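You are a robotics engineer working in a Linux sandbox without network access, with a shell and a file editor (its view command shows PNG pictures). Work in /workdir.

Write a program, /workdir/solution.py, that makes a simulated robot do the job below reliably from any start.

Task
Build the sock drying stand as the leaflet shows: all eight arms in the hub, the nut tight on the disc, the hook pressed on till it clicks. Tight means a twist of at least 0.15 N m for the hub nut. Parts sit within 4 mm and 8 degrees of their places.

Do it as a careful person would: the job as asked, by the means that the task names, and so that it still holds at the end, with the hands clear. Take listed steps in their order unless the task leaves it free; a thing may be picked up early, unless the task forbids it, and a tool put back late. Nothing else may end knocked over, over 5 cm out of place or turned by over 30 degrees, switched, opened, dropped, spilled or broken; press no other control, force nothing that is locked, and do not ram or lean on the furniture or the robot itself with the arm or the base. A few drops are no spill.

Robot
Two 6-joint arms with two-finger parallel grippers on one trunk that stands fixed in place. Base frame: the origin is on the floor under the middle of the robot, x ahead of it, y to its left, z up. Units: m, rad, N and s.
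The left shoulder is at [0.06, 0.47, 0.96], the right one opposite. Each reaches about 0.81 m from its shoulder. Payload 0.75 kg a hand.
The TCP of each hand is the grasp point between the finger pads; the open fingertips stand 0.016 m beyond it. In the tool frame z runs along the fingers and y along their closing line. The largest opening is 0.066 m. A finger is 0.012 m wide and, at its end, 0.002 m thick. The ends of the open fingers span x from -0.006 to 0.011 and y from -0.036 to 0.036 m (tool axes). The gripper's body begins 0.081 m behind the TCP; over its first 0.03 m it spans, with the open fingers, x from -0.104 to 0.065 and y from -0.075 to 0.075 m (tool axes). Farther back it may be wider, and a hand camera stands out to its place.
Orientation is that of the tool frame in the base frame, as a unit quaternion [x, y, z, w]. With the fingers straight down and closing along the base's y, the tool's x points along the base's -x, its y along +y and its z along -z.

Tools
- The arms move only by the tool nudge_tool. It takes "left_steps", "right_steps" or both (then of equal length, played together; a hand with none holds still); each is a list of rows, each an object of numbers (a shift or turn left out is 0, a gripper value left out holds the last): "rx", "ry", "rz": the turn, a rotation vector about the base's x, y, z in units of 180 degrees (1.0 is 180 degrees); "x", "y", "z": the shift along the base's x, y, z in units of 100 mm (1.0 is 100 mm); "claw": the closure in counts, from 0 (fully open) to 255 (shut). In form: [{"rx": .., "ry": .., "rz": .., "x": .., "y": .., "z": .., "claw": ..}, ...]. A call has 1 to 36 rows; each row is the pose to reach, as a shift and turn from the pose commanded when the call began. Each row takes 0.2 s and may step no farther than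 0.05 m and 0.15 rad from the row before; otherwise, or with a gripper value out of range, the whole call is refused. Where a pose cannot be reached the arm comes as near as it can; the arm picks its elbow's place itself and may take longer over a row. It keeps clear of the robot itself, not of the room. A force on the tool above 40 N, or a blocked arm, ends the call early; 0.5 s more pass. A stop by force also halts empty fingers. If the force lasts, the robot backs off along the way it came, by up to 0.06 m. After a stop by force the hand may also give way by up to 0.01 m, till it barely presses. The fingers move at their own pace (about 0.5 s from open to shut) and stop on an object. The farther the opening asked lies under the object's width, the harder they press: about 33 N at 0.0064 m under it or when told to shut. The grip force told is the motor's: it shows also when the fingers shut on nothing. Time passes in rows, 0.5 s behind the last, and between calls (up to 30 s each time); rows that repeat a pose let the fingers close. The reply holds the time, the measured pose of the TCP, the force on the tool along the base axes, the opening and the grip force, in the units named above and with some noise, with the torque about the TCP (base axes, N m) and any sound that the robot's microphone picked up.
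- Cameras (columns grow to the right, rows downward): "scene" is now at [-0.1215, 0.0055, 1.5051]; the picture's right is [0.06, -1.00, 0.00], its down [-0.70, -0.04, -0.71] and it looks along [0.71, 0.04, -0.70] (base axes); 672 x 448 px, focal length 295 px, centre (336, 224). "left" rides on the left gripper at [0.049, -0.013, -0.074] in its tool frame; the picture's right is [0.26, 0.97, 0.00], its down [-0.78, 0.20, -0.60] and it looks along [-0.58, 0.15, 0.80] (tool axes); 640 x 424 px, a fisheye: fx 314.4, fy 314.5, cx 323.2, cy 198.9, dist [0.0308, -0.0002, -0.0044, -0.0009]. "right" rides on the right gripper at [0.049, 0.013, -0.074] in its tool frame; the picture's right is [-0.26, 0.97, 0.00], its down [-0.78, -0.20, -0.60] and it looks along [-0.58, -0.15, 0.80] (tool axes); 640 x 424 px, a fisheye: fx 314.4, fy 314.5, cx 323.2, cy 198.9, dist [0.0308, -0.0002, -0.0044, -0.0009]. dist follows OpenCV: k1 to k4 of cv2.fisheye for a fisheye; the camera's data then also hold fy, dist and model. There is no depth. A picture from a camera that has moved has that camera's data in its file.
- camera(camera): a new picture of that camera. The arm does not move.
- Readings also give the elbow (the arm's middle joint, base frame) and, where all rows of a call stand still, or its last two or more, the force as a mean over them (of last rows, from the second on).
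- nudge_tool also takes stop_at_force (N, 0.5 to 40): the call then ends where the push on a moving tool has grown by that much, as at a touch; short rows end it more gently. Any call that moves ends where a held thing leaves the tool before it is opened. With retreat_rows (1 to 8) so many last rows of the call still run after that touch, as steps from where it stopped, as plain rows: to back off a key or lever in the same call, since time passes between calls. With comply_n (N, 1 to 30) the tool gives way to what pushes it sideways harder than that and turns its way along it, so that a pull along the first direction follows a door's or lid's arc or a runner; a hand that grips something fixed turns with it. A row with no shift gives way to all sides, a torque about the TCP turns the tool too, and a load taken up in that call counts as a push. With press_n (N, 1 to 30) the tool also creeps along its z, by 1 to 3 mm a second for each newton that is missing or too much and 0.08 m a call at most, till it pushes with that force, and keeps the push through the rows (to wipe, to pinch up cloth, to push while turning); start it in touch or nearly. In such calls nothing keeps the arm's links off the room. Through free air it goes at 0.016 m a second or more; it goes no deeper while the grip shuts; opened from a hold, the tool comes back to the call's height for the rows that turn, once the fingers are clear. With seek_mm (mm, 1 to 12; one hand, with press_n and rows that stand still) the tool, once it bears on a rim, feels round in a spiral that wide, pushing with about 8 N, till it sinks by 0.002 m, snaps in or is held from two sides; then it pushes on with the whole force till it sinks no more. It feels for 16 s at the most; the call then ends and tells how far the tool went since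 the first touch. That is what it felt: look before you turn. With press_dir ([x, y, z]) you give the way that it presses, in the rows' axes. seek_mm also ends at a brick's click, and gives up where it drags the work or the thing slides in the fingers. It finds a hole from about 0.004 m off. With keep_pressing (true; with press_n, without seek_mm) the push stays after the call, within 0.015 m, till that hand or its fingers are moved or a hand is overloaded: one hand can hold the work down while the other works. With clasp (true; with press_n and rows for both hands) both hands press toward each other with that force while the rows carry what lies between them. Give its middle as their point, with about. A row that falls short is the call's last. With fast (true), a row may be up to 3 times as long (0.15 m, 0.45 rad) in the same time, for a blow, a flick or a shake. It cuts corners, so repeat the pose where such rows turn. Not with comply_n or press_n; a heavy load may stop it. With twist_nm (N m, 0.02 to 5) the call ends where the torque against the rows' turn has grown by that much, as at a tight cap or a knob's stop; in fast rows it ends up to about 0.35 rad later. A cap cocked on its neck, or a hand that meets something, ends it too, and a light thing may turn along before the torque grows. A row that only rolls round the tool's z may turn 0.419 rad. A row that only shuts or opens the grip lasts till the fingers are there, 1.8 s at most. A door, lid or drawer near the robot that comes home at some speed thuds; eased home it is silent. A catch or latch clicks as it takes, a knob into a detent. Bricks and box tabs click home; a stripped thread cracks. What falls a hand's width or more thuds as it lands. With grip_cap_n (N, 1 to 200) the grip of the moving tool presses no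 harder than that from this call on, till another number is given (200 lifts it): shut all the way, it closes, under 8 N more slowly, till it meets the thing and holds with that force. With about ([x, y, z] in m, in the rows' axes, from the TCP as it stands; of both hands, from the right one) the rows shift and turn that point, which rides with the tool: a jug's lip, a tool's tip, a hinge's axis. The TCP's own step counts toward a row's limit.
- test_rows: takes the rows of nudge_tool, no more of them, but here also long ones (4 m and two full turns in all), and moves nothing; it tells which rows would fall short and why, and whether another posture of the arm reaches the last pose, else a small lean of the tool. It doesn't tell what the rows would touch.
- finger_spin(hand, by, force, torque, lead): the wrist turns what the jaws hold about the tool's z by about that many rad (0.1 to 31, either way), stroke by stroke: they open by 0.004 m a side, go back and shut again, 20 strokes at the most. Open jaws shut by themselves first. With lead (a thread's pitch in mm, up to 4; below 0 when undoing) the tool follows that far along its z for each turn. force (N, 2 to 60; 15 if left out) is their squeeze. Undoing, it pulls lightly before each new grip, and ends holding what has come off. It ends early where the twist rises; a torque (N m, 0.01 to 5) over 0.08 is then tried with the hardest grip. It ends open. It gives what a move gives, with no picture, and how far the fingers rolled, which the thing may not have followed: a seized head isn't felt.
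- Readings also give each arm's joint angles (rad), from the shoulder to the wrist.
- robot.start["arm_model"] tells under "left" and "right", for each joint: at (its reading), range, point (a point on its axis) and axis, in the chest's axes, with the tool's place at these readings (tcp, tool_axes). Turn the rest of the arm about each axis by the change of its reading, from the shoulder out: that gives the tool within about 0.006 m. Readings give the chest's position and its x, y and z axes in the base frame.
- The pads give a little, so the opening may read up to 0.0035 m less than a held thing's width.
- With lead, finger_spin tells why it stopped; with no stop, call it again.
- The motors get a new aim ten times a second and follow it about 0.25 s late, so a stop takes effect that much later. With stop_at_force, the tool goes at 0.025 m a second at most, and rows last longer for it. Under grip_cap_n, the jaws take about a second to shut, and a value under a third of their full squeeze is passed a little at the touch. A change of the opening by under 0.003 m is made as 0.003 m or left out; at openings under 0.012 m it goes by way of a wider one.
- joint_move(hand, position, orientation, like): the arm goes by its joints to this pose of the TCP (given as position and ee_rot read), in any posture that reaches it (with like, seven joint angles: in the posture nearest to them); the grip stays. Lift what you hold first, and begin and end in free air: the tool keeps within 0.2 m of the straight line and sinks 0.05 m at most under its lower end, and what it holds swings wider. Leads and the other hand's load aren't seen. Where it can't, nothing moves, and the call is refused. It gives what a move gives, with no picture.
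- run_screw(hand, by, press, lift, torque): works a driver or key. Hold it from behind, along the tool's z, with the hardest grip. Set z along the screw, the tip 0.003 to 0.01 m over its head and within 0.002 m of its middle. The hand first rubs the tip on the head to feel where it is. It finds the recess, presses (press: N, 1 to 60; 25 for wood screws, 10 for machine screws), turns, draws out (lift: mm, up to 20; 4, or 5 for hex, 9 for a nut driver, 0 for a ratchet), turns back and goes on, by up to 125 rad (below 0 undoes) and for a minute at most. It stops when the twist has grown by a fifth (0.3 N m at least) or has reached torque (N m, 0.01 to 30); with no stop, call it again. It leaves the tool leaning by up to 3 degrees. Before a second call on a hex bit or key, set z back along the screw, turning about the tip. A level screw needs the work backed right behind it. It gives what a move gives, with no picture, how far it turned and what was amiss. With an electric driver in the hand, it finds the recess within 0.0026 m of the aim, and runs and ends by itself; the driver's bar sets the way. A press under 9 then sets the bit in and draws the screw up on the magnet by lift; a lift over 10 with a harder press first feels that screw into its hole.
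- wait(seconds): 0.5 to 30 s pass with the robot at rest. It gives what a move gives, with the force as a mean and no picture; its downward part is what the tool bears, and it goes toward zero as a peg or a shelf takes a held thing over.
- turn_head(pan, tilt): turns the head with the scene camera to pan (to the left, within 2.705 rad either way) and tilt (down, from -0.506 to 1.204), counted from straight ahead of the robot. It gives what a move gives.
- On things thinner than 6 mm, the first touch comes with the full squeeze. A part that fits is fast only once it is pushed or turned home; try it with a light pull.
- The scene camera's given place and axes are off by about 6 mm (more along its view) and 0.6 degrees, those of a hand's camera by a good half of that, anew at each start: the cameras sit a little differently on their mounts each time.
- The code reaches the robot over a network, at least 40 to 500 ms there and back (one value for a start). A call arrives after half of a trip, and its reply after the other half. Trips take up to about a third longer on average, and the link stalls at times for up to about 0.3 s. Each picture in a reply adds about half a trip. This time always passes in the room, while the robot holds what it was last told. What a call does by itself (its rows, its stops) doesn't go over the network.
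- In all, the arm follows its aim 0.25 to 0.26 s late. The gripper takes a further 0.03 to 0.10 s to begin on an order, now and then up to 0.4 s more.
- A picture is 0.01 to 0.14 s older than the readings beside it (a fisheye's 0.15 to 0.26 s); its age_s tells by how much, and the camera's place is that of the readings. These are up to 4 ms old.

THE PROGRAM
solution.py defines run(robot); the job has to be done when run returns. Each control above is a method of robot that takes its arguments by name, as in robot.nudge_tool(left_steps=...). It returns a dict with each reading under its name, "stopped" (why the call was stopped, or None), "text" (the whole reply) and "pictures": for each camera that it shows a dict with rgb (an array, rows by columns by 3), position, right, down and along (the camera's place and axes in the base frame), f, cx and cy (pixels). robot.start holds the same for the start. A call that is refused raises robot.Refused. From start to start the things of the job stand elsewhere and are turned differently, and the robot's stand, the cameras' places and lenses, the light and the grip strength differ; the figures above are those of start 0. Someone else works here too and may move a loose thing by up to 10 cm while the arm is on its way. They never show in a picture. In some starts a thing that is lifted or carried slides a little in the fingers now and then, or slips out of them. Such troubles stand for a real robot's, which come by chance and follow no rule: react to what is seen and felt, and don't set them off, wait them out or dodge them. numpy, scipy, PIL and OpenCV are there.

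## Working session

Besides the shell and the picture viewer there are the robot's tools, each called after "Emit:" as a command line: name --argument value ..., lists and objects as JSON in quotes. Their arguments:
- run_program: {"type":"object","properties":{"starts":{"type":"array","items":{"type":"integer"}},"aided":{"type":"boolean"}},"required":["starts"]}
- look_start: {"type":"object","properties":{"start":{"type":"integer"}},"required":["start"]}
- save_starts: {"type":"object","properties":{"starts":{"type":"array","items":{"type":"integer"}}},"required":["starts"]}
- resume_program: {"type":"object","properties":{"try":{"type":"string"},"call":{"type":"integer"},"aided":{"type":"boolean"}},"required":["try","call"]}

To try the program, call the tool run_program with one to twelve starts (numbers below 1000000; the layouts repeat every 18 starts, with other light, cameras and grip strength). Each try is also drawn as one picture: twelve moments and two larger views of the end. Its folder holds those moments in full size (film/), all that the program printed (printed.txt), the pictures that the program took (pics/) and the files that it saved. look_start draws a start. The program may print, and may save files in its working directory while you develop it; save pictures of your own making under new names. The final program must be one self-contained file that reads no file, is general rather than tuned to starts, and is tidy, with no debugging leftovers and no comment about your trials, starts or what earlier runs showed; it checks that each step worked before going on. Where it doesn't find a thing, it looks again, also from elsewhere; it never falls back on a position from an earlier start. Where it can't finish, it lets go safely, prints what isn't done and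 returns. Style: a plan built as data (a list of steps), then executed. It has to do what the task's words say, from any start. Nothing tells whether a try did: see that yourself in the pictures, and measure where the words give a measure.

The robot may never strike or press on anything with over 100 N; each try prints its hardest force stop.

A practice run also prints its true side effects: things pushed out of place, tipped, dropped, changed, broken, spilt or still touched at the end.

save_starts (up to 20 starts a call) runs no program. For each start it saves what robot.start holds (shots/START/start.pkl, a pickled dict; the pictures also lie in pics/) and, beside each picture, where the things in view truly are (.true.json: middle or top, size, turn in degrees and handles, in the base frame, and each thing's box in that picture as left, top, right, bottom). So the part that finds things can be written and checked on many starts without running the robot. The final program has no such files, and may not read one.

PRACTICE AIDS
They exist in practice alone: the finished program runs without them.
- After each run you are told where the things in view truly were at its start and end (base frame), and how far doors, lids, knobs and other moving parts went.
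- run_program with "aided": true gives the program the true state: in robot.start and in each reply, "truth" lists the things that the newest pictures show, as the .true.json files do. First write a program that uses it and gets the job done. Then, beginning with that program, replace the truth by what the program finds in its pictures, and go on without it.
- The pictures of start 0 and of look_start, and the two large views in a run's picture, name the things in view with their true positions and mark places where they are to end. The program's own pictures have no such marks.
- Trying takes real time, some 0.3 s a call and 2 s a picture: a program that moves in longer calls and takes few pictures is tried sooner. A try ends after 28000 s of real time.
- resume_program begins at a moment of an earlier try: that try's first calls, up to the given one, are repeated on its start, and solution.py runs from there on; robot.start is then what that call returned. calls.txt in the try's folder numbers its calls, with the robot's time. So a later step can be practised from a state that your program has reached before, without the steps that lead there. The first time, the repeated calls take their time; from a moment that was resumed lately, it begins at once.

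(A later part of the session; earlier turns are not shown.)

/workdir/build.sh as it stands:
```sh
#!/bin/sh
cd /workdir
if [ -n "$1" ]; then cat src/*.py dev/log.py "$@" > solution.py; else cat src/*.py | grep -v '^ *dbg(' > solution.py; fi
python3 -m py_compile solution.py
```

```bash
cd /workdir && ./build.sh && cp solution.py dev/final_v4.py && rm -rf dev/src_v4 && cp -r src dev/src_v4 && wc solution.py && awk 'length > 124' solution.py | wc -l && grep -n -i -E "dbg|truth|open\(|pickle|trial|start [0-9]|TODO|debug|np\.load|imwrite|sleep" solution.py; sed -n 1,420p solution.py
```

```text
  2404  14958 122270 solution.py
0
"""Builds the sock drying stand: pole, hub, eight arms, disc, nut and hook.

The arms first calibrate themselves from their own pictures. Parts are found by matching the edges of
their models to the pictures, each fit is steered by eye, and each step is checked before the next.
"""
import contextlib
import dataclasses
import functools
import itertools

import cv2
import numpy as np
from scipy import sparse
from scipy.optimize import linear_sum_assignment
from scipy.sparse.csgraph import connected_components, shortest_path
from scipy.spatial import ConvexHull
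from scipy.spatial.transform import Rotation

MM = 0.001
DEG = np.pi / 180
UP = np.array([0.0, 0.0, 1.0])


class Failure(Exception):
    """Something did not work out; the step may be tried again."""


# ---------------------------------------------------------------- poses (4 x 4 matrices)

def unit(v):
    v = np.asarray(v, float)
    return v / (np.linalg.norm(v, axis=-1, keepdims=True) + 1e-12)


def pose(position=(0, 0, 0), axes=np.eye(3)):
    T = np.eye(4)
    T[:3, :3], T[:3, 3] = axes, position
    return T


def shift(x=0.0, y=0.0, z=0.0):
    return pose((x, y, z))


def turn(axis, angle):
    i, j = {"x": (1, 2), "y": (2, 0), "z": (0, 1)}[axis]
    T = np.eye(4)
    T[i, i] = T[j, j] = np.cos(angle)
    T[j, i] = np.sin(angle)
    T[i, j] = -T[j, i]
    return T


def inverse(T):
    return pose(-T[:3, 3] @ T[:3, :3], T[:3, :3].T)


def apply(T, points):
    return np.asarray(points) @ T[:3, :3].T + T[:3, 3]


def nudged(T, step):
    """The pose shifted by step[:3] and turned about its own origin by step[3:], both in the outer axes."""
    return pose(T[:3, 3] + step[:3], Rotation.from_rotvec(step[3:]).as_matrix() @ T[:3, :3])


def between(A, B):
    """The step for which nudged(A, step) is B."""
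    return np.r_[B[:3, 3] - A[:3, 3], Rotation.from_matrix(B[:3, :3] @ A[:3, :3].T).as_rotvec()]


def heading(v):
    return np.arctan2(v[1], v[0])


def wrapped(angle, period=2 * np.pi):
    return (angle + period / 2) % period - period / 2


def angle_between(a, b):
    return np.arccos(np.clip(unit(a) @ unit(b), -1, 1))


def cross_matrices(v):
    return np.cross(np.eye(3), v[..., None, :])


# ---------------------------------------------------------------- kinematics

UPPER_ARM = (0.0595, 0.0, 0.3)
FOREARM = 0.3
HAND = 0.1998
CHAIN = (("z", (0, 0, 0)), ("y", UPPER_ARM), ("y", (0, 0, 0)), ("z", (0, 0, FOREARM)), ("y", (0, 0, 0)),
         ("z", (0, 0, HAND)))


def forward(shoulder, q):
    """The tool's pose, and a point and the direction of each joint's axis."""
    T, points, axes = shoulder, [], []
    for (axis, link), angle in zip(CHAIN, q):
        points.append(T[:3, 3])
        axes.append(T[:3, "xyz".index(axis)])
        T = T @ turn(axis, angle) @ pose(link)
    return T, np.array(points), np.array(axes)


def backward(shoulder, T):
    """Joint angles for one or many tool poses, with the elbow up and the wrist bent forward; NaN if too far."""
    T = inverse(shoulder) @ T
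    x, y, z = np.moveaxis(T[..., :3, 3] - HAND * T[..., :3, 2], -1, 0)
    upper, crank = np.linalg.norm(UPPER_ARM), np.arctan2(UPPER_ARM[0], UPPER_ARM[2])
    cosine = (x ** 2 + y ** 2 + z ** 2 - upper ** 2 - FOREARM ** 2) / (2 * upper * FOREARM)
    bend = np.arccos(np.where(np.abs(cosine) <= 1, cosine, np.nan))
    waist = np.arctan2(y, x)
    slope = np.arctan2(np.hypot(x, y), z) + bend - np.arctan2(FOREARM * np.sin(bend), upper + FOREARM * cosine)
    c, s, C, S = (f(angle)[..., None] for angle in (waist, slope) for f in (np.cos, np.sin))
    outward, sideways = c * T[..., 0, :3] + s * T[..., 1, :3], c * T[..., 1, :3] - s * T[..., 0, :3]
    under, ahead = C * outward - S * T[..., 2, :3], S * outward + C * T[..., 2, :3]
    return np.stack([waist, slope - bend - crank, bend + crank, np.arctan2(sideways[..., 2], under[..., 2]),
                     np.arccos(np.clip(ahead[..., 2], -1, 1)), np.arctan2(ahead[..., 1], -ahead[..., 0])], -1)


def jacobian(shoulder, q, point):
    """How a point that rides with the tool shifts and turns for each joint."""
    _, points, axes = forward(shoulder, q)
    return np.vstack([np.cross(axes, point - points).T, axes.T])


# ---------------------------------------------------------------- shapes (drawn in mm, kept in m)

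class Shape:
    """Convex solids, and samples of the edges that a camera may see of them.

    An edge sample is a point, a direction and a radius. With a radius it stands for the outline of a round
    body about that point, to the left or the right by its sign."""

    def __init__(self, hulls=(), edges=np.zeros((0, 7))):
        self.hulls, self.edges = list(hulls), edges

    def __add__(self, other):
        return Shape(self.hulls + other.hulls, np.vstack([self.edges, other.edges]))

    def at(self, T):
        edges = np.c_[apply(T, self.edges[:, :3]), self.edges[:, 3:6] @ T[:3, :3].T, self.edges[:, 6]]
        return Shape([apply(T, hull) for hull in self.hulls], edges)

    def faces(self):
        planes = [np.unique(ConvexHull(hull).equations.round(6), axis=0) for hull in self.hulls]
        return np.vstack(planes), np.cumsum([0] + [len(p) for p in planes[:-1]])

    def corners(self):
        return np.vstack(self.hulls)

    def ball(self):
        centre = (self.corners.min(0) + self.corners.max(0)) / 2
        return centre, np.linalg.norm(self.corners - centre, axis=1).max()

    def cloud(self):
        """Corners and points along the edges, some millimetres apart."""
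        points = np.vstack(self.hulls + [self.edges[:, :3]])
        return points[np.unique(np.round(points / (5 * MM)), axis=0, return_index=True)[1]]

    def distance(self, points):
        """How far outside the solids the points are, at the least."""
        planes, first = self.faces
        return np.maximum.reduceat(points @ planes[:, :3].T + planes[:, 3], first, 1).min(1)

    def blocks(self, points, eye, margin):
        """Which of the lines from the eye to the points pass through the solids, grown by the margin."""
        planes, first = self.faces
        start = planes[:, :3] @ eye + planes[:, 3] - margin
        slope = (points - eye) @ planes[:, :3].T + 1e-12
        enter = np.maximum.reduceat(np.where(slope < 0, -start / slope, 0), first, 1)
        leave = np.minimum.reduceat(np.where(slope > 0, -start / slope, 1), first, 1)
        return np.any((enter > 0) & (enter < np.minimum(leave, 1)), 1)


def joined(shapes):
    return sum(shapes, Shape())


def line(points, radius=0.0, spacing=2.03):
    """The edge along a row of points; with a radius, the two outlines of a rod along them."""
    points = np.asarray(points, float)
    steps = np.diff(points, axis=0)
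    run = np.r_[0, np.cumsum(np.linalg.norm(steps, axis=1))]
    count = max(2, int(run[-1] / spacing))
    where = (np.arange(count) + 0.5) * run[-1] / count
    piece = np.searchsorted(run, where) - 1
    direction = unit(steps[piece])
    samples = (points[piece] + direction * (where - run[piece])[:, None]) * MM
    sides = (radius, -radius) if radius else (0,)
    return Shape([], np.vstack([np.c_[samples, direction, np.full(count, side * MM)] for side in sides]))


def loop(points):
    return line(np.vstack([points, points[:1]]))


def circle(radius, z, corners=96):
    angle = np.arange(corners) * 2 * np.pi / corners
    return np.c_[radius * np.cos(angle), radius * np.sin(angle), np.full(corners, z)]


def rectangle(x0, x1, y0, y1, z):
    return np.array([[x0, y0, z], [x1, y0, z], [x1, y1, z], [x0, y1, z]], float)


def prism(bottom, top):
    uprights = joined(line(pair) for pair in zip(bottom, top))
    return Shape([np.vstack([bottom, top]) * MM]) + loop(bottom) + loop(top) + uprights


def block(x0, x1, y0, y1, z0, z1):
    return prism(rectangle(x0, x1, y0, y1, z0), rectangle(x0, x1, y0, y1, z1))


def drum(radius, z0, z1):
    solid = Shape([np.vstack([circle(radius, z0, 20), circle(radius, z1, 20)]) * MM])
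    return solid + loop(circle(radius, z0)) + loop(circle(radius, z1)) + line([[0, 0, z0], [0, 0, z1]], radius)


def wire(points, radius):
    ball = radius * np.vstack([np.eye(3), -np.eye(3)])
    hulls = [np.vstack([a + ball, b + ball]) * MM for a, b in zip(points, points[1:])]
    return Shape(hulls) + line(points, radius)


def hidden(points, eye, screens, margin=0.0):
    """Which points the screens hide from the eye. A screen is a shape, its pose and a margin of its own."""
    result = np.zeros(len(points), bool)
    for shape, T, own_margin in screens:
        centre, radius = shape.ball
        offset = apply(T, centre) - eye
        along = np.clip(unit(points - eye) @ offset, 0, np.linalg.norm(points - eye, axis=1))
        near = ~result & (offset @ offset - along * (2 * unit(points - eye) @ offset - along) < (radius + 0.01) ** 2)
        if near.any():
            back = inverse(T)
            result[near] = shape.blocks(apply(back, points[near]), apply(back, eye), own_margin + margin)
    return result


def clearance(bodies, others, enough=0.03):
    """The least gap between two lists of shapes with their poses, as far as it is less than enough."""
    least = enough
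    for pair in itertools.product(bodies, others):
        for (shape, T), (other, U) in (pair, pair[::-1]):
            relative = inverse(U) @ T
            centre, radius = other.ball
            if np.linalg.norm(apply(relative, shape.ball[0]) - centre) > shape.ball[1] + radius + least:
                break
            points = apply(relative, shape.cloud)
            points = points[np.linalg.norm(points - centre, axis=1) < radius + max(least, 0)]
            least = other.distance(points).min(initial=least)
    return least


def footprint_gap(shape, T, points):
    """How far, seen from above, the points lie outside a shape's convex outline."""
    sides = ConvexHull(apply(T, shape.corners)[:, :2]).equations
    return (points[..., :2] @ sides[:, :2].T + sides[:, 2]).max(-1)


FINGER = (prism(rectangle(-4, 7.5, 0, 2, 16), rectangle(-11, 20, 0, 18, -42))
          + prism(rectangle(-11, 24, 0, 19, -42), rectangle(-13, 29, 0, 26, -52))
          + prism(rectangle(-13, 29, 0, 26, -52), rectangle(-15, 20, 0, 27, -81)))
OTHER_FINGER = FINGER.at(np.diag([1.0, -1, 1, 1]))
PALM = (block(-32, 32, -75, 75, -125, -81) + block(-104, -32, -32, 32, -150, -81)
        + block(32, 65, -32, 32, -115, -66) + block(-35, 35, -35, 35, -225, -125))
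FOREARM_LINK = block(-35, 35, -35, 35, -300, 30)
UPPER_LINK = block(-30, 45, -45, 45, 0, 335)


def hand_bodies(tool, opening):
    return [(FINGER, tool @ shift(y=opening / 2)), (OTHER_FINGER, tool @ shift(y=-opening / 2)), (PALM, tool)]


# ---------------------------------------------------------------- the things of the job

@dataclasses.dataclass(eq=False)
class Kind:
    """A kind of thing: its shape, how many turns about its z look alike (0: all), and how it may lie."""
    name: str
    shape: Shape
    sides: int
    tilts: tuple = (0,)
    teal: bool = False

    def rests(self):
        """Its poses at rest on the plane z = 0, with its middle over the origin."""
        turned = [turn("x", tilt * DEG) @ pose(-self.shape.ball[0]) for tilt in self.tilts]
        return [shift(z=-apply(T, self.shape.cloud)[:, 2].min()) @ T for T in turned]


def square(half, z):
    return rectangle(-half, half, -half, half, z)


def around(shape, count):
    return joined(shape.at(turn("z", 2 * np.pi * k / count)) for k in range(count))


def cone(radius0, z0, radius1, z1):
    return Shape([np.vstack([circle(radius0, z0, 20), circle(radius1, z1, 20)]) * MM]) + loop(circle(radius1, z1))


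def plate(corners, half_width):
    """A flat piece in the plane y = 0, from its corners (x, z)."""
    return prism(*(np.insert(np.array(corners, float), 1, y, 1) for y in (-half_width, half_width)))


def lobes(z):
    return circle(1, z, 32) * np.c_[np.tile([[15.4], [14.9], [14.4], [14.9]], (8, 2)), np.ones(32)]


def peg(x):
    return plate([(x - 4.2, -48), (x + 4.2, -48), (x + 7.6, -6), (x - 7.6, -6)], 3.9)


PEGS = (56, 114.3)
BOW = [[15 * np.cos(a), 0, 42 + 15 * np.sin(a)] for a in np.linspace(-43, 188, 13) * DEG]
BAR = plate([(-4.9, 0), (126.5, 3.4), (126.5, 13.6), (-4.9, 13.6)], 3.95) + block(-4.4, 4.4, -3.3, 3.3, -17, 0)
KNOB = (Shape([np.vstack([circle(15, 5.5, 8), circle(15, 14.3, 8), circle(11, 16, 8)]) * MM])
        + loop(lobes(5.5)) + loop(lobes(14.3)) + line([[0, 0, 5.5], [0, 0, 14.3]], 15.1))
HUB_SOCKET = Shape([np.vstack([square(8, 1), square(8, 2)]) * MM]) + loop(square(8.1, 0))

FOOT = Kind("foot", drum(75.3, 0, 9.5) + cone(75.3, 9.5, 71.4, 16) + drum(20, 16, 61) + loop(square(8.05, 61)), 4)
POLE = Kind("pole", prism(square(6.3, 0), square(7.9, 2.5)) + block(-7.9, 7.9, -7.9, 7.9, 2.5, 147.5)
            + prism(square(7.9, 147.5), square(6.3, 150)), 4, (0, 90, 82))
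HUB = Kind("hub", drum(19, 0, 38) + drum(29, 38, 61.4) + drum(11, 61.4, 75) + drum(3.8, 75, 96.3) + HUB_SOCKET
           + around(loop(rectangle(14.75, 24.05, -3.7, 3.7, 61.4)), 8), 4, (0, 76, 90))
PEG_ARM = Kind("arm", BAR + joined(map(peg, PEGS)), 1, (90, -90, 180), teal=True)
DISC = Kind("disc", drum(26.9, 0.3, 9.6) + loop(circle(4.5, 0.3)) + loop(circle(4.5, 9.6)), 0)
NUT = Kind("nut", KNOB.at(turn("z", np.pi / 8)) + drum(9.4, 0.3, 5.5) + loop(circle(4.2, 0.3))
           + drum(10.9, 16, 18.8) + drum(3.3, 18.8, 28.2), 8, (0, 90, 135), teal=True)
HOOK = Kind("hook", Shape(drum(9, 0, 17).hulls) + line([[0, 0, 0.5], [0, 0, 16]], 9, 1) + loop(circle(8.9, 0))
            + loop(circle(3.9, 0)) + wire(np.array([[0, 0, 18], [0, 0, 25]] + BOW), 2.88), 1, (98, -98, 0))
RACK = Kind("arm board", block(-90, 90, -140, 140, 0, 6) + block(-77.5, -53.5, -138, 138, 6, 62)
            + block(14, 24, -139, 139, 6, 62), 1)
BOARD = Kind("hub board", block(-85, 85, -125, 125, 0, 8) + drum(18, 8, 28).at(shift(0.045, 0.09))
             + drum(3, 8, 16).at(shift(-0.045, -0.085)), 1)
LEAFLET = Kind("leaflet", plate([(-96, 0), (45, 265), (47, 0)], 210), 1)

RACK_SLOTS = [shift(-0.0653, 0.036 * (k - 3.5), 0.062) for k in range(8)]
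END_FOR_END = shift(z=0.15) @ turn("y", np.pi)
CUP = shift(0.045, 0.09, 0.008)
WEDGED_IN_CUP = [CUP @ shift(z=0.013) @ turn("z", k * np.pi / 2) @ turn("x", 13 * DEG) for k in range(4)]


# ---------------------------------------------------------------- pictures

class View:
    """A picture with its lens, how it shows white, the camera's pose as read, and its pose as calibrated."""

    def __init__(self, camera, picture):
        self.camera = camera
        self.rgb = np.ascontiguousarray(picture["rgb"], np.uint8)
        self.focal = np.array([picture["f"], picture.get("fy", picture["f"])])
        self.centre = np.array([picture["cx"], picture["cy"]]) - 0.5
        self.fisheye = None if picture.get("dist") is None else np.r_[np.array(picture["dist"])[::-1], 1]
        axes = np.column_stack([picture["right"], picture["down"], picture["along"]])
        self.read = pose(picture["position"], Rotation.from_matrix(axes).as_matrix())
        self.pose = self.read
        self.joints = self.tool = self.white = None
        self.screens = []
        self.stray = 0.5 * MM if self.fisheye is not None else 2 * MM

    def rays(self, pixels):
        """Unit directions, in the camera's axes, through these pixels."""
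        xy = (np.asarray(pixels, float) - self.centre) / self.focal
        if self.fisheye is None:
            return unit(np.concatenate([xy, np.ones_like(xy[..., :1])], -1))
        radius = np.linalg.norm(xy, axis=-1, keepdims=True) + 1e-12
        angle = radius
        for _ in range(8):
            angle = radius / np.polyval(self.fisheye, angle ** 2)
        return np.concatenate([xy * np.sin(angle) / radius, np.cos(angle)], -1)

    def project(self, points):
        """The pixels of points in the base frame."""
        local = (points - self.pose[:3, 3]) @ self.pose[:3, :3]
        if self.fisheye is None:
            scale = 1 / np.maximum(local[..., 2], 1e-3)
        else:
            radius = np.hypot(local[..., 0], local[..., 1]) + 1e-12
            angle = np.minimum(np.arctan2(radius, local[..., 2]), 1.5)
            scale = angle * np.polyval(self.fisheye, angle ** 2) / radius
        return self.centre + self.focal * local[..., :2] * scale[..., None]

    def shows(self, pixels, margin=5):
        rows, columns = self.rgb.shape[:2]
        inside = np.all((pixels >= margin) & (pixels < [columns - margin, rows - margin]), -1)
        if self.fisheye is not None:
            inside &= np.linalg.norm(pixels - self.centre, axis=-1) < 1.04 * self.focal[0] - margin
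        return inside

    def slopes(self):
        """How each colour changes along the columns and along the rows, against the brightness nearby."""
        image = cv2.GaussianBlur(self.rgb.astype(np.float32), (0, 0), 0.6)
        level = cv2.GaussianBlur(image.mean(2), (0, 0), 8)[..., None] + 60
        return [(cv2.Sobel(image, cv2.CV_32F, *way) * 1250 / level).astype(np.int16) for way in ((1, 0), (0, 1))]

    def slopes_at(self, pixels):
        return [1e-4 * cv2.remap(slope, pixels.astype(np.float32), None, cv2.INTER_CUBIC).astype(np.float32)
                for slope in self.slopes]


# ---------------------------------------------------------------- self-calibration

def feature_tracks(views):
    """Features that several views share, as arrays of view number, feature number and ray."""
    sift = cv2.SIFT_create(1200, contrastThreshold=0.015, enable_precise_upscale=True)
    rays, looks = [], []
    for view in views:
```

Emit:
run_program --starts '[89,90,91,92,93,94,95]'

```text
start 89: the program ran to its end; ended at 1440 s after 602 calls; force stops 0; side effects: sa arm4 on the floor; picture: runs/055_start89/film.png
truly, at the start (base frame, m): sock stand foot middle [0.448, 0.078, 0.774], turned -37.0 degrees; square pole middle [0.506, -0.307, 0.826], turned -86.0 degrees; sock stand hub middle [0.448, -0.194, 0.8], turned -51.0 degrees; peg arm middle [0.282, 0.406, 0.787], turned -94.0 degrees; peg arm middle [0.318, 0.403, 0.787], turned -94.0 degrees; peg arm middle [0.354, 0.401, 0.787], turned -94.0 degrees; peg arm middle [0.389, 0.398, 0.787], turned -94.0 degrees; peg arm middle [0.425, 0.395, 0.787], turned -94.0 degrees; peg arm middle [0.461, 0.393, 0.787], turned -94.0 degrees; peg arm middle [0.497, 0.39, 0.787],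 turned -94.0 degrees; peg arm middle [0.533, 0.388, 0.787], turned -94.0 degrees; locking disc middle [0.293, -0.324, 0.756], turned 159.0 degrees; hub nut middle [0.249, -0.19, 0.758], turned -161.0 degrees; sock stand hook middle [0.398, -0.282, 0.758], turned 127.0 degrees; arm board middle [0.407, 0.392, 0.774], turned -94.0 degrees; hub board middle [0.413, -0.269, 0.757], turned -86.0 degrees
truly, at the end (base frame, m): sock stand foot middle [0.372, 0.061, 0.774], turned -46.0 degrees; square pole middle [0.384, -0.056, 0.751], turned -47.0 degrees; sock stand hub middle [0.278, 0.025, 0.774], turned -64.0 degrees; peg arm middle [0.278, 0.405, 0.787], turned -94.0 degrees; peg arm middle [0.314, 0.403, 0.787], turned -94.0 degrees; peg arm middle [0.35, 0.401, 0.787], turned -94.0 degrees; peg arm middle [0.431, 0.394, 0.794], turned -95.0 degrees; peg arm middle [0.458, 0.394, 0.787], turned -94.0 degrees; peg arm middle [0.494, 0.391, 0.787], turned -94.0 degrees; peg arm middle [0.53, 0.389, 0.787], turned -94.0 degrees; locking disc middle [0.29, -0.323, 0.756], turned 159.0 degrees; hub nut middle [0.249, -0.19, 0.758], turned -161.0 degrees; sock stand hook middle [0.396, -0.282, 0.758], turned 127.0 degrees; arm board middle [0.403, 0.393, 0.774], turned -94.0 degrees
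Trouble with 'arm 2 into the hub': the arm does not sit right.
Trouble with 'arm 2 into the hub': the hub is nowhere to be seen.
Trouble with 'arm 2 into the hub': the hub is nowhere to be seen.
Trouble with 'arm 2 into the hub': the hub is not where it was.
Trouble with 'arm 2 into the hub': the hub is not where it was.
Trouble with 'arm 2 into the hub': the hub is not where it was.
Trouble with 'arm 2 into the hub': the hub is not where it was.
Trouble with 'arm 2 into the hub': the hub is not where it was.
Trouble with 'arm 2 into the hub': the hub is not where it was.
Trouble with 'arm 2 into the hub': the hub is not where it was.
Trouble with 'arm 2 into the hub': the hub is nowhere to be seen.
Trouble with 'arm 2 into the hub': the hub is not where it was.
Not done: arm 2 into the hub; arm 3 into the hub; arm 4 into the hub; arm 5 into the hub; arm 6 into the hub; arm 7 into the hub; arm 8 into the hub; disc onto the hub; nut tight on the disc; hook pressed on till it clicks

start 90: the program ran to its end; ended at 1641 s after 993 calls; force stops 3, the hardest at 40 N; side effects: none; picture: runs/055_start90/film.png
truly, at the start (base frame, m): sock stand foot middle [0.56, 0.008, 0.773], turned 132.0 degrees; square pole middle [0.604, -0.385, 0.826], turned -95.0 degrees; sock stand hub middle [0.504, -0.329, 0.799], turned 64.0 degrees; peg arm middle [0.436, 0.252, 0.787], turned -82.0 degrees; peg arm middle [0.471, 0.257, 0.787], turned -82.0 degrees; peg arm middle [0.507, 0.262, 0.787], turned -82.0 degrees; peg arm middle [0.542, 0.267, 0.787], turned -82.0 degrees; peg arm middle [0.578, 0.273, 0.787], turned -82.0 degrees; peg arm middle [0.614, 0.278, 0.787], turned -82.0 degrees; peg arm middle [0.649, 0.283, 0.787], turned -82.0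 degrees; peg arm middle [0.685, 0.288, 0.787], turned -82.0 degrees; locking disc middle [0.667, -0.381, 0.748], turned 37.0 degrees; hub nut middle [0.426, -0.396, 0.765], turned 64.0 degrees; sock stand hook middle [0.344, -0.323, 0.749], turned -111.0 degrees; arm board middle [0.561, 0.266, 0.774], turned -82.0 degrees
truly, at the end (base frame, m): sock stand foot middle [0.361, 0.085, 0.772], turned 147.0 degrees; square pole middle [0.354, 0.085, 0.832], turned -122.0 degrees; sock stand hub middle [0.344, 0.086, 0.917], turned -122.0 degrees; peg arm middle [0.265, 0.07, 0.903], turned -169.0 degrees; peg arm middle [0.358, 0.006, 0.914], turned -81.0 degrees; peg arm middle [0.327, 0.166, 0.91], turned 102.0 degrees; peg arm middle [0.423, 0.103, 0.922], turned 12.0 degrees; peg arm middle [0.276, 0.13, 0.904], turned 147.0 degrees; peg arm middle [0.298, 0.019, 0.907], turned -125.0 degrees; peg arm middle [0.411, 0.04, 0.921], turned -35.0 degrees; peg arm middle [0.387, 0.155, 0.917], turned 58.0 degrees; locking disc middle [0.339, 0.086, 0.949], turned 134.0 degrees; hub nut middle [0.337, 0.086, 0.968], turned -57.0 degrees; sock stand hook middle [0.333, 0.086, 1.003], turned -167.0 degrees
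Trouble with 'place the foot': the right arm cannot reach there.
Trouble with 'place the foot': stopped in row 4 (right hand): the force on the tool passed its limit at 40 N (the readings are from after the stop); the commanded pose is now the measured one.
The foot has slipped.
Trouble with 'place the foot': the right arm cannot reach there.
Trouble with 'place the foot': stopped in row 4 (right hand): the force on the tool passed its limit at 40 N (the readings are from after the stop); the commanded pose is now the measured one.
The foot has slipped.
Trouble with 'pole into the foot': the right arm cannot reach there.
Trouble with 'pole into the foot': the right arm cannot reach there.
Trouble with 'pole into the foot': the pole cannot be placed as it is held.
Trouble with 'pole into the foot': the pole is not where it was.
Trouble with 'pole into the foot': the right arm cannot reach there.
Trouble with 'pole into the foot': the pole cannot be placed as it is held.
Trouble with 'pole into the foot': the pole does not find its way in.
Trouble with 'hub onto the pole': stopped in row 5 (right hand): the held thing left the tool; the commanded pose is now the measured one.
The hub has slipped.
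Trouble with 'arm 3 into the hub': the arm does not find its way in.
Trouble with 'arm 7 into the hub': the arm does not find its way in.
The nut is on the disc, with a twist of about 0.41 N m.
The stand is built.

start 91: the program ran to its end; ended at 1183 s after 767 calls; force stops 0; side effects: none; picture: runs/055_start91/film.png
truly, at the start (base frame, m): sock stand foot middle [0.583, 0.127, 0.781], turned -110.0 degrees; square pole middle [0.671, -0.217, 0.834], turned -88.0 degrees; sock stand hub middle [0.659, -0.149, 0.807], turned -77.0 degrees; peg arm middle [0.412, 0.355, 0.795], turned -81.0 degrees; peg arm middle [0.448, 0.361, 0.795], turned -81.0 degrees; peg arm middle [0.483, 0.366, 0.795], turned -81.0 degrees; peg arm middle [0.519, 0.372, 0.795], turned -81.0 degrees; peg arm middle [0.554, 0.377, 0.795], turned -81.0 degrees; peg arm middle [0.59, 0.383, 0.795], turned -81.0 degrees; peg arm middle [0.625, 0.388, 0.795], turned -81.0 degrees; peg arm middle [0.661, 0.394, 0.795], turned -81.0 degrees; locking disc middle [0.414, -0.146, 0.756], turned -138.0 degrees; hub nut middle [0.561, -0.116, 0.773], turned -168.0 degrees; sock stand hook middle [0.488, -0.256, 0.763], turned 30.0 degrees; arm board middle [0.537, 0.37, 0.782], turned -81.0 degrees; hub board middle [0.579, -0.175, 0.765], turned -88.0 degrees
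truly, at the end (base frame, m): sock stand foot middle [0.425, 0.098, 0.781], turned -108.0 degrees; square pole middle [0.426, 0.098, 0.842], turned -18.0 degrees; sock stand hub middle [0.426, 0.097, 0.927], turned -108.0 degrees; peg arm middle [0.353, 0.061, 0.923], turned -154.0 degrees; peg arm middle [0.46, 0.024, 0.923], turned -65.0 degrees; peg arm middle [0.39, 0.171, 0.923], turned 116.0 degrees; peg arm middle [0.498, 0.134, 0.923], turned 26.0 degrees; peg arm middle [0.348, 0.123, 0.923], turned 161.0 degrees; peg arm middle [0.452, 0.174, 0.923], turned 71.0 degrees; peg arm middle [0.398, 0.021, 0.923], turned -110.0 degrees; peg arm middle [0.503, 0.072, 0.923], turned -19.0 degrees; locking disc middle [0.426, 0.097, 0.959], turned -54.0 degrees; hub nut middle [0.426, 0.097, 0.979], turned 178.0 degrees; sock stand hook middle [0.425, 0.098, 1.014], turned 114.0 degrees
Trouble with 'place the foot': the foot is not where it was.
Trouble with 'arm 2 into the hub': stopped in row 5 (left hand): the held thing left the tool; the commanded pose is now the measured one.
The arm has slipped.
Trouble with 'arm 4 into the hub': the arm does not find its way in.
Trouble with 'arm 6 into the hub': stopped in row 9 (left hand): the held thing left the tool; the commanded pose is now the measured one.
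The arm has slipped.
The nut is on the disc, with a twist of about 0.38 N m.
The stand is built.

start 92: the program ran to its end; ended at 1237 s after 703 calls; force stops 0; side effects: none; picture: runs/055_start92/film.png
truly, at the start (base frame, m): sock stand foot middle [0.437, -0.096, 0.767], turned 158.0 degrees; square pole middle [0.483, -0.408, 0.82], turned -96.0 degrees; sock stand hub middle [0.562, -0.318, 0.786], turned -78.0 degrees; peg arm middle [0.33, 0.186, 0.781], turned -70.0 degrees; peg arm middle [0.364, 0.198, 0.781], turned -70.0 degrees; peg arm middle [0.398, 0.21, 0.781], turned -70.0 degrees; peg arm middle [0.432, 0.222, 0.781], turned -70.0 degrees; peg arm middle [0.466, 0.234, 0.781], turned -70.0 degrees; peg arm middle [0.5, 0.246, 0.781], turned -70.0 degrees; peg arm middle [0.534, 0.259, 0.781], turned -70.0 degrees; peg arm middle [0.568, 0.271, 0.781], turned -70.0 degrees; locking disc middle [0.558, -0.417, 0.742], turned -85.0 degrees; hub nut middle [0.398, -0.346, 0.759], turned 164.0 degrees; sock stand hook middle [0.244, -0.402, 0.744], turned 21.0 degrees; arm board middle [0.45, 0.224, 0.768], turned -70.0 degrees; hub board middle [0.398, -0.354, 0.751], turned -96.0 degrees
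truly, at the end (base frame, m): sock stand foot middle [0.316, -0.011, 0.767], turned 148.0 degrees; square pole middle [0.316, -0.011, 0.828], turned -122.0 degrees; sock stand hub middle [0.316, -0.011, 0.914], turned -32.0 degrees; peg arm middle [0.236, -0.027, 0.909], turned -169.0 degrees; peg arm middle [0.299, 0.069, 0.909], turned 102.0 degrees; peg arm middle [0.248, 0.034, 0.909], turned 147.0 degrees; peg arm middle [0.271, -0.079, 0.909], turned -124.0 degrees; peg arm middle [0.333, -0.09, 0.909], turned -78.0 degrees; peg arm middle [0.396, 0.005, 0.909], turned 11.0 degrees; peg arm middle [0.361, 0.057, 0.909], turned 56.0 degrees; peg arm middle [0.384, -0.055, 0.909], turned -33.0 degrees; locking disc middle [0.316, -0.011, 0.946], turned -33.0 degrees; hub nut middle [0.316, -0.011, 0.965], turned -102.0 degrees; sock stand hook middle [0.316, -0.011, 1.001], turned -141.0 degrees; hub board middle [0.398, -0.354, 0.751], turned -96.0 degrees
The nut is on the disc, with a twist of about 0.42 N m.
The stand is built.

start 93: the program ran to its end; ended at 1162 s after 685 calls; force stops 0; side effects: none; picture: runs/055_start93/film.png
truly, at the start (base frame, m): sock stand foot middle [0.363, 0.035, 0.776], turned -129.0 degrees; square pole middle [0.533, -0.354, 0.828], turned -96.0 degrees; sock stand hub middle [0.491, -0.246, 0.802], turned -114.0 degrees; peg arm middle [0.263, 0.337, 0.789], turned -100.0 degrees; peg arm middle [0.298, 0.331, 0.789], turned -100.0 degrees; peg arm middle [0.334, 0.325, 0.789], turned -100.0 degrees; peg arm middle [0.369, 0.319, 0.789], turned -100.0 degrees; peg arm middle [0.405, 0.313, 0.789], turned -100.0 degrees; peg arm middle [0.44, 0.307, 0.789], turned -100.0 degrees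; peg arm middle [0.476, 0.301, 0.789], turned -100.0 degrees; peg arm middle [0.511, 0.295, 0.789], turned -100.0 degrees; locking disc middle [0.268, -0.309, 0.75], turned 67.0 degrees; hub nut middle [0.437, -0.324, 0.768], turned 17.0 degrees; sock stand hook middle [0.304, -0.397, 0.752], turned -130.0 degrees; arm board middle [0.386, 0.312, 0.776], turned -100.0 degrees; hub board middle [0.448, -0.3, 0.759], turned -96.0 degrees
truly, at the end (base frame, m): sock stand foot middle [0.363, 0.035, 0.776], turned -129.0 degrees; square pole middle [0.363, 0.035, 0.836], turned -129.0 degrees; sock stand hub middle [0.363, 0.035, 0.922], turned -128.0 degrees; peg arm middle [0.357, 0.116, 0.917], turned 94.0 degrees; peg arm middle [0.282, 0.027, 0.917], turned -175.0 degrees; peg arm middle [0.416, 0.097, 0.917], turned 49.0 degrees; peg arm middle [0.302, 0.088, 0.917], turned 139.0 degrees; peg arm middle [0.311, -0.027, 0.917], turned -131.0 degrees; peg arm middle [0.426, -0.018, 0.917], turned -41.0 degrees; peg arm middle [0.37, -0.046, 0.917], turned -85.0 degrees; peg arm middle [0.444, 0.044, 0.917], turned 7.0 degrees; locking disc middle [0.364, 0.035, 0.954], turned -33.0 degrees; hub nut middle [0.363, 0.035, 0.973], turned -118.0 degrees; sock stand hook middle [0.363, 0.035, 1.009], turned -167.0 degrees; arm board middle [0.38, 0.315, 0.776], turned -99.0 degrees
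The nut is on the disc, with a twist of about 0.36 N m.
The stand is built.

start 94: the program ran to its end; ended at 1301 s after 738 calls; force stops 0; side effects: none; picture: runs/055_start94/film.png
truly, at the start (base frame, m): sock stand foot middle [0.482, 0.059, 0.774], turned 99.0 degrees; square pole middle [0.539, -0.311, 0.826], turned -91.0 degrees; sock stand hub middle [0.276, -0.286, 0.792], turned -176.0 degrees; peg arm middle [0.402, 0.432, 0.787], turned -108.0 degrees; peg arm middle [0.437, 0.421, 0.787], turned -108.0 degrees; peg arm middle [0.471, 0.409, 0.787], turned -108.0 degrees; peg arm middle [0.505, 0.398, 0.787], turned -108.0 degrees; peg arm middle [0.539, 0.387, 0.787], turned -108.0 degrees; peg arm middle [0.574, 0.376, 0.787], turned -108.0 degrees; peg arm middle [0.608, 0.365, 0.787], turned -108.0 degrees; peg arm middle [0.642, 0.354, 0.787], turned -108.0 degrees; locking disc middle [0.469, -0.198, 0.756], turned 119.0 degrees; hub nut middle [0.447, -0.323, 0.766], turned -35.0 degrees; sock stand hook middle [0.4, -0.221, 0.758], turned -65.0 degrees; hub board middle [0.45, -0.264, 0.757], turned -91.0 degrees; arm board middle [0.521, 0.389, 0.774], turned -108.0 degrees
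truly, at the end (base frame, m): sock stand foot middle [0.37, 0.063, 0.774], turned 97.0 degrees; square pole middle [0.37, 0.063, 0.834], turned -83.0 degrees; sock stand hub middle [0.37, 0.063, 0.92], turned 97.0 degrees; peg arm middle [0.433, 0.011, 0.915], turned -40.0 degrees; peg arm middle [0.451, 0.071, 0.915], turned 5.0 degrees; peg arm middle [0.378, -0.018, 0.915], turned -85.0 degrees; peg arm middle [0.29, 0.054, 0.915], turned -175.0 degrees; peg arm middle [0.319, 0.0, 0.915], turned -130.0 degrees; peg arm middle [0.361, 0.144, 0.915], turned 97.0 degrees; peg arm middle [0.421, 0.126, 0.915], turned 51.0 degrees; peg arm middle [0.307, 0.113, 0.915], turned 142.0 degrees; locking disc middle [0.371, 0.062, 0.952], turned 169.0 degrees; hub nut middle [0.37, 0.063, 0.971], turned -162.0 degrees; sock stand hook middle [0.37, 0.062, 1.007], turned -158.0 degrees
Trouble with 'nut tight on the disc': the nut is not where it was.
Trouble with 'nut tight on the disc': the nut does not find its way in.
The nut is on the disc, with a twist of about 0.42 N m.
The stand is built.

start 95: the program ran to its end; ended at 1063 s after 649 calls; force stops 0; side effects: none; picture: runs/055_start95/film.png
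truly, at the start (base frame, m): sock stand foot middle [0.409, 0.17, 0.776], turned 23.0 degrees; square pole middle [0.453, -0.13, 0.829], turned -70.0 degrees; sock stand hub middle [0.538, -0.067, 0.794], turned 47.0 degrees; peg arm middle [0.233, 0.452, 0.79], turned -82.0 degrees; peg arm middle [0.269, 0.457, 0.79], turned -82.0 degrees; peg arm middle [0.304, 0.462, 0.79], turned -82.0 degrees; peg arm middle [0.34, 0.468, 0.79], turned -82.0 degrees; peg arm middle [0.375, 0.473, 0.79], turned -82.0 degrees; peg arm middle [0.411, 0.478, 0.79], turned -82.0 degrees; peg arm middle [0.447, 0.483, 0.79], turned -82.0 degrees; peg arm middle [0.482, 0.489, 0.79], turned -82.0 degrees; locking disc middle [0.359, -0.121, 0.759], turned -139.0 degrees; hub nut middle [0.25, -0.243, 0.762], turned 100.0 degrees; sock stand hook middle [0.286, -0.167, 0.76], turned 71.0 degrees; hub board middle [0.353, -0.118, 0.76], turned -70.0 degrees; arm board middle [0.358, 0.466, 0.777], turned -82.0 degrees
truly, at the end (base frame, m): sock stand foot middle [0.409, 0.17, 0.776], turned 23.0 degrees; square pole middle [0.409, 0.17, 0.837], turned 23.0 degrees; sock stand hub middle [0.409, 0.17, 0.922], turned 114.0 degrees; peg arm middle [0.382, 0.246, 0.918], turned 109.0 degrees; peg arm middle [0.334, 0.139, 0.918], turned -158.0 degrees; peg arm middle [0.335, 0.202, 0.918], turned 156.0 degrees; peg arm middle [0.485, 0.139, 0.918], turned -23.0 degrees; peg arm middle [0.377, 0.095, 0.918], turned -113.0 degrees; peg arm middle [0.443, 0.243, 0.918], turned 64.0 degrees; peg arm middle [0.441, 0.094, 0.918], turned -67.0 degrees; peg arm middle [0.485, 0.2, 0.918], turned 21.0 degrees; locking disc middle [0.409, 0.17, 0.955], turned 164.0 degrees; hub nut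 middle [0.409, 0.17, 0.974], turned 134.0 degrees; sock stand hook middle [0.409, 0.17, 1.01], turned 138.0 degrees; arm board middle [0.351, 0.466, 0.777], turned -81.0 degrees
The nut is on the disc, with a twist of about 0.30 N m.
The stand is built.
```

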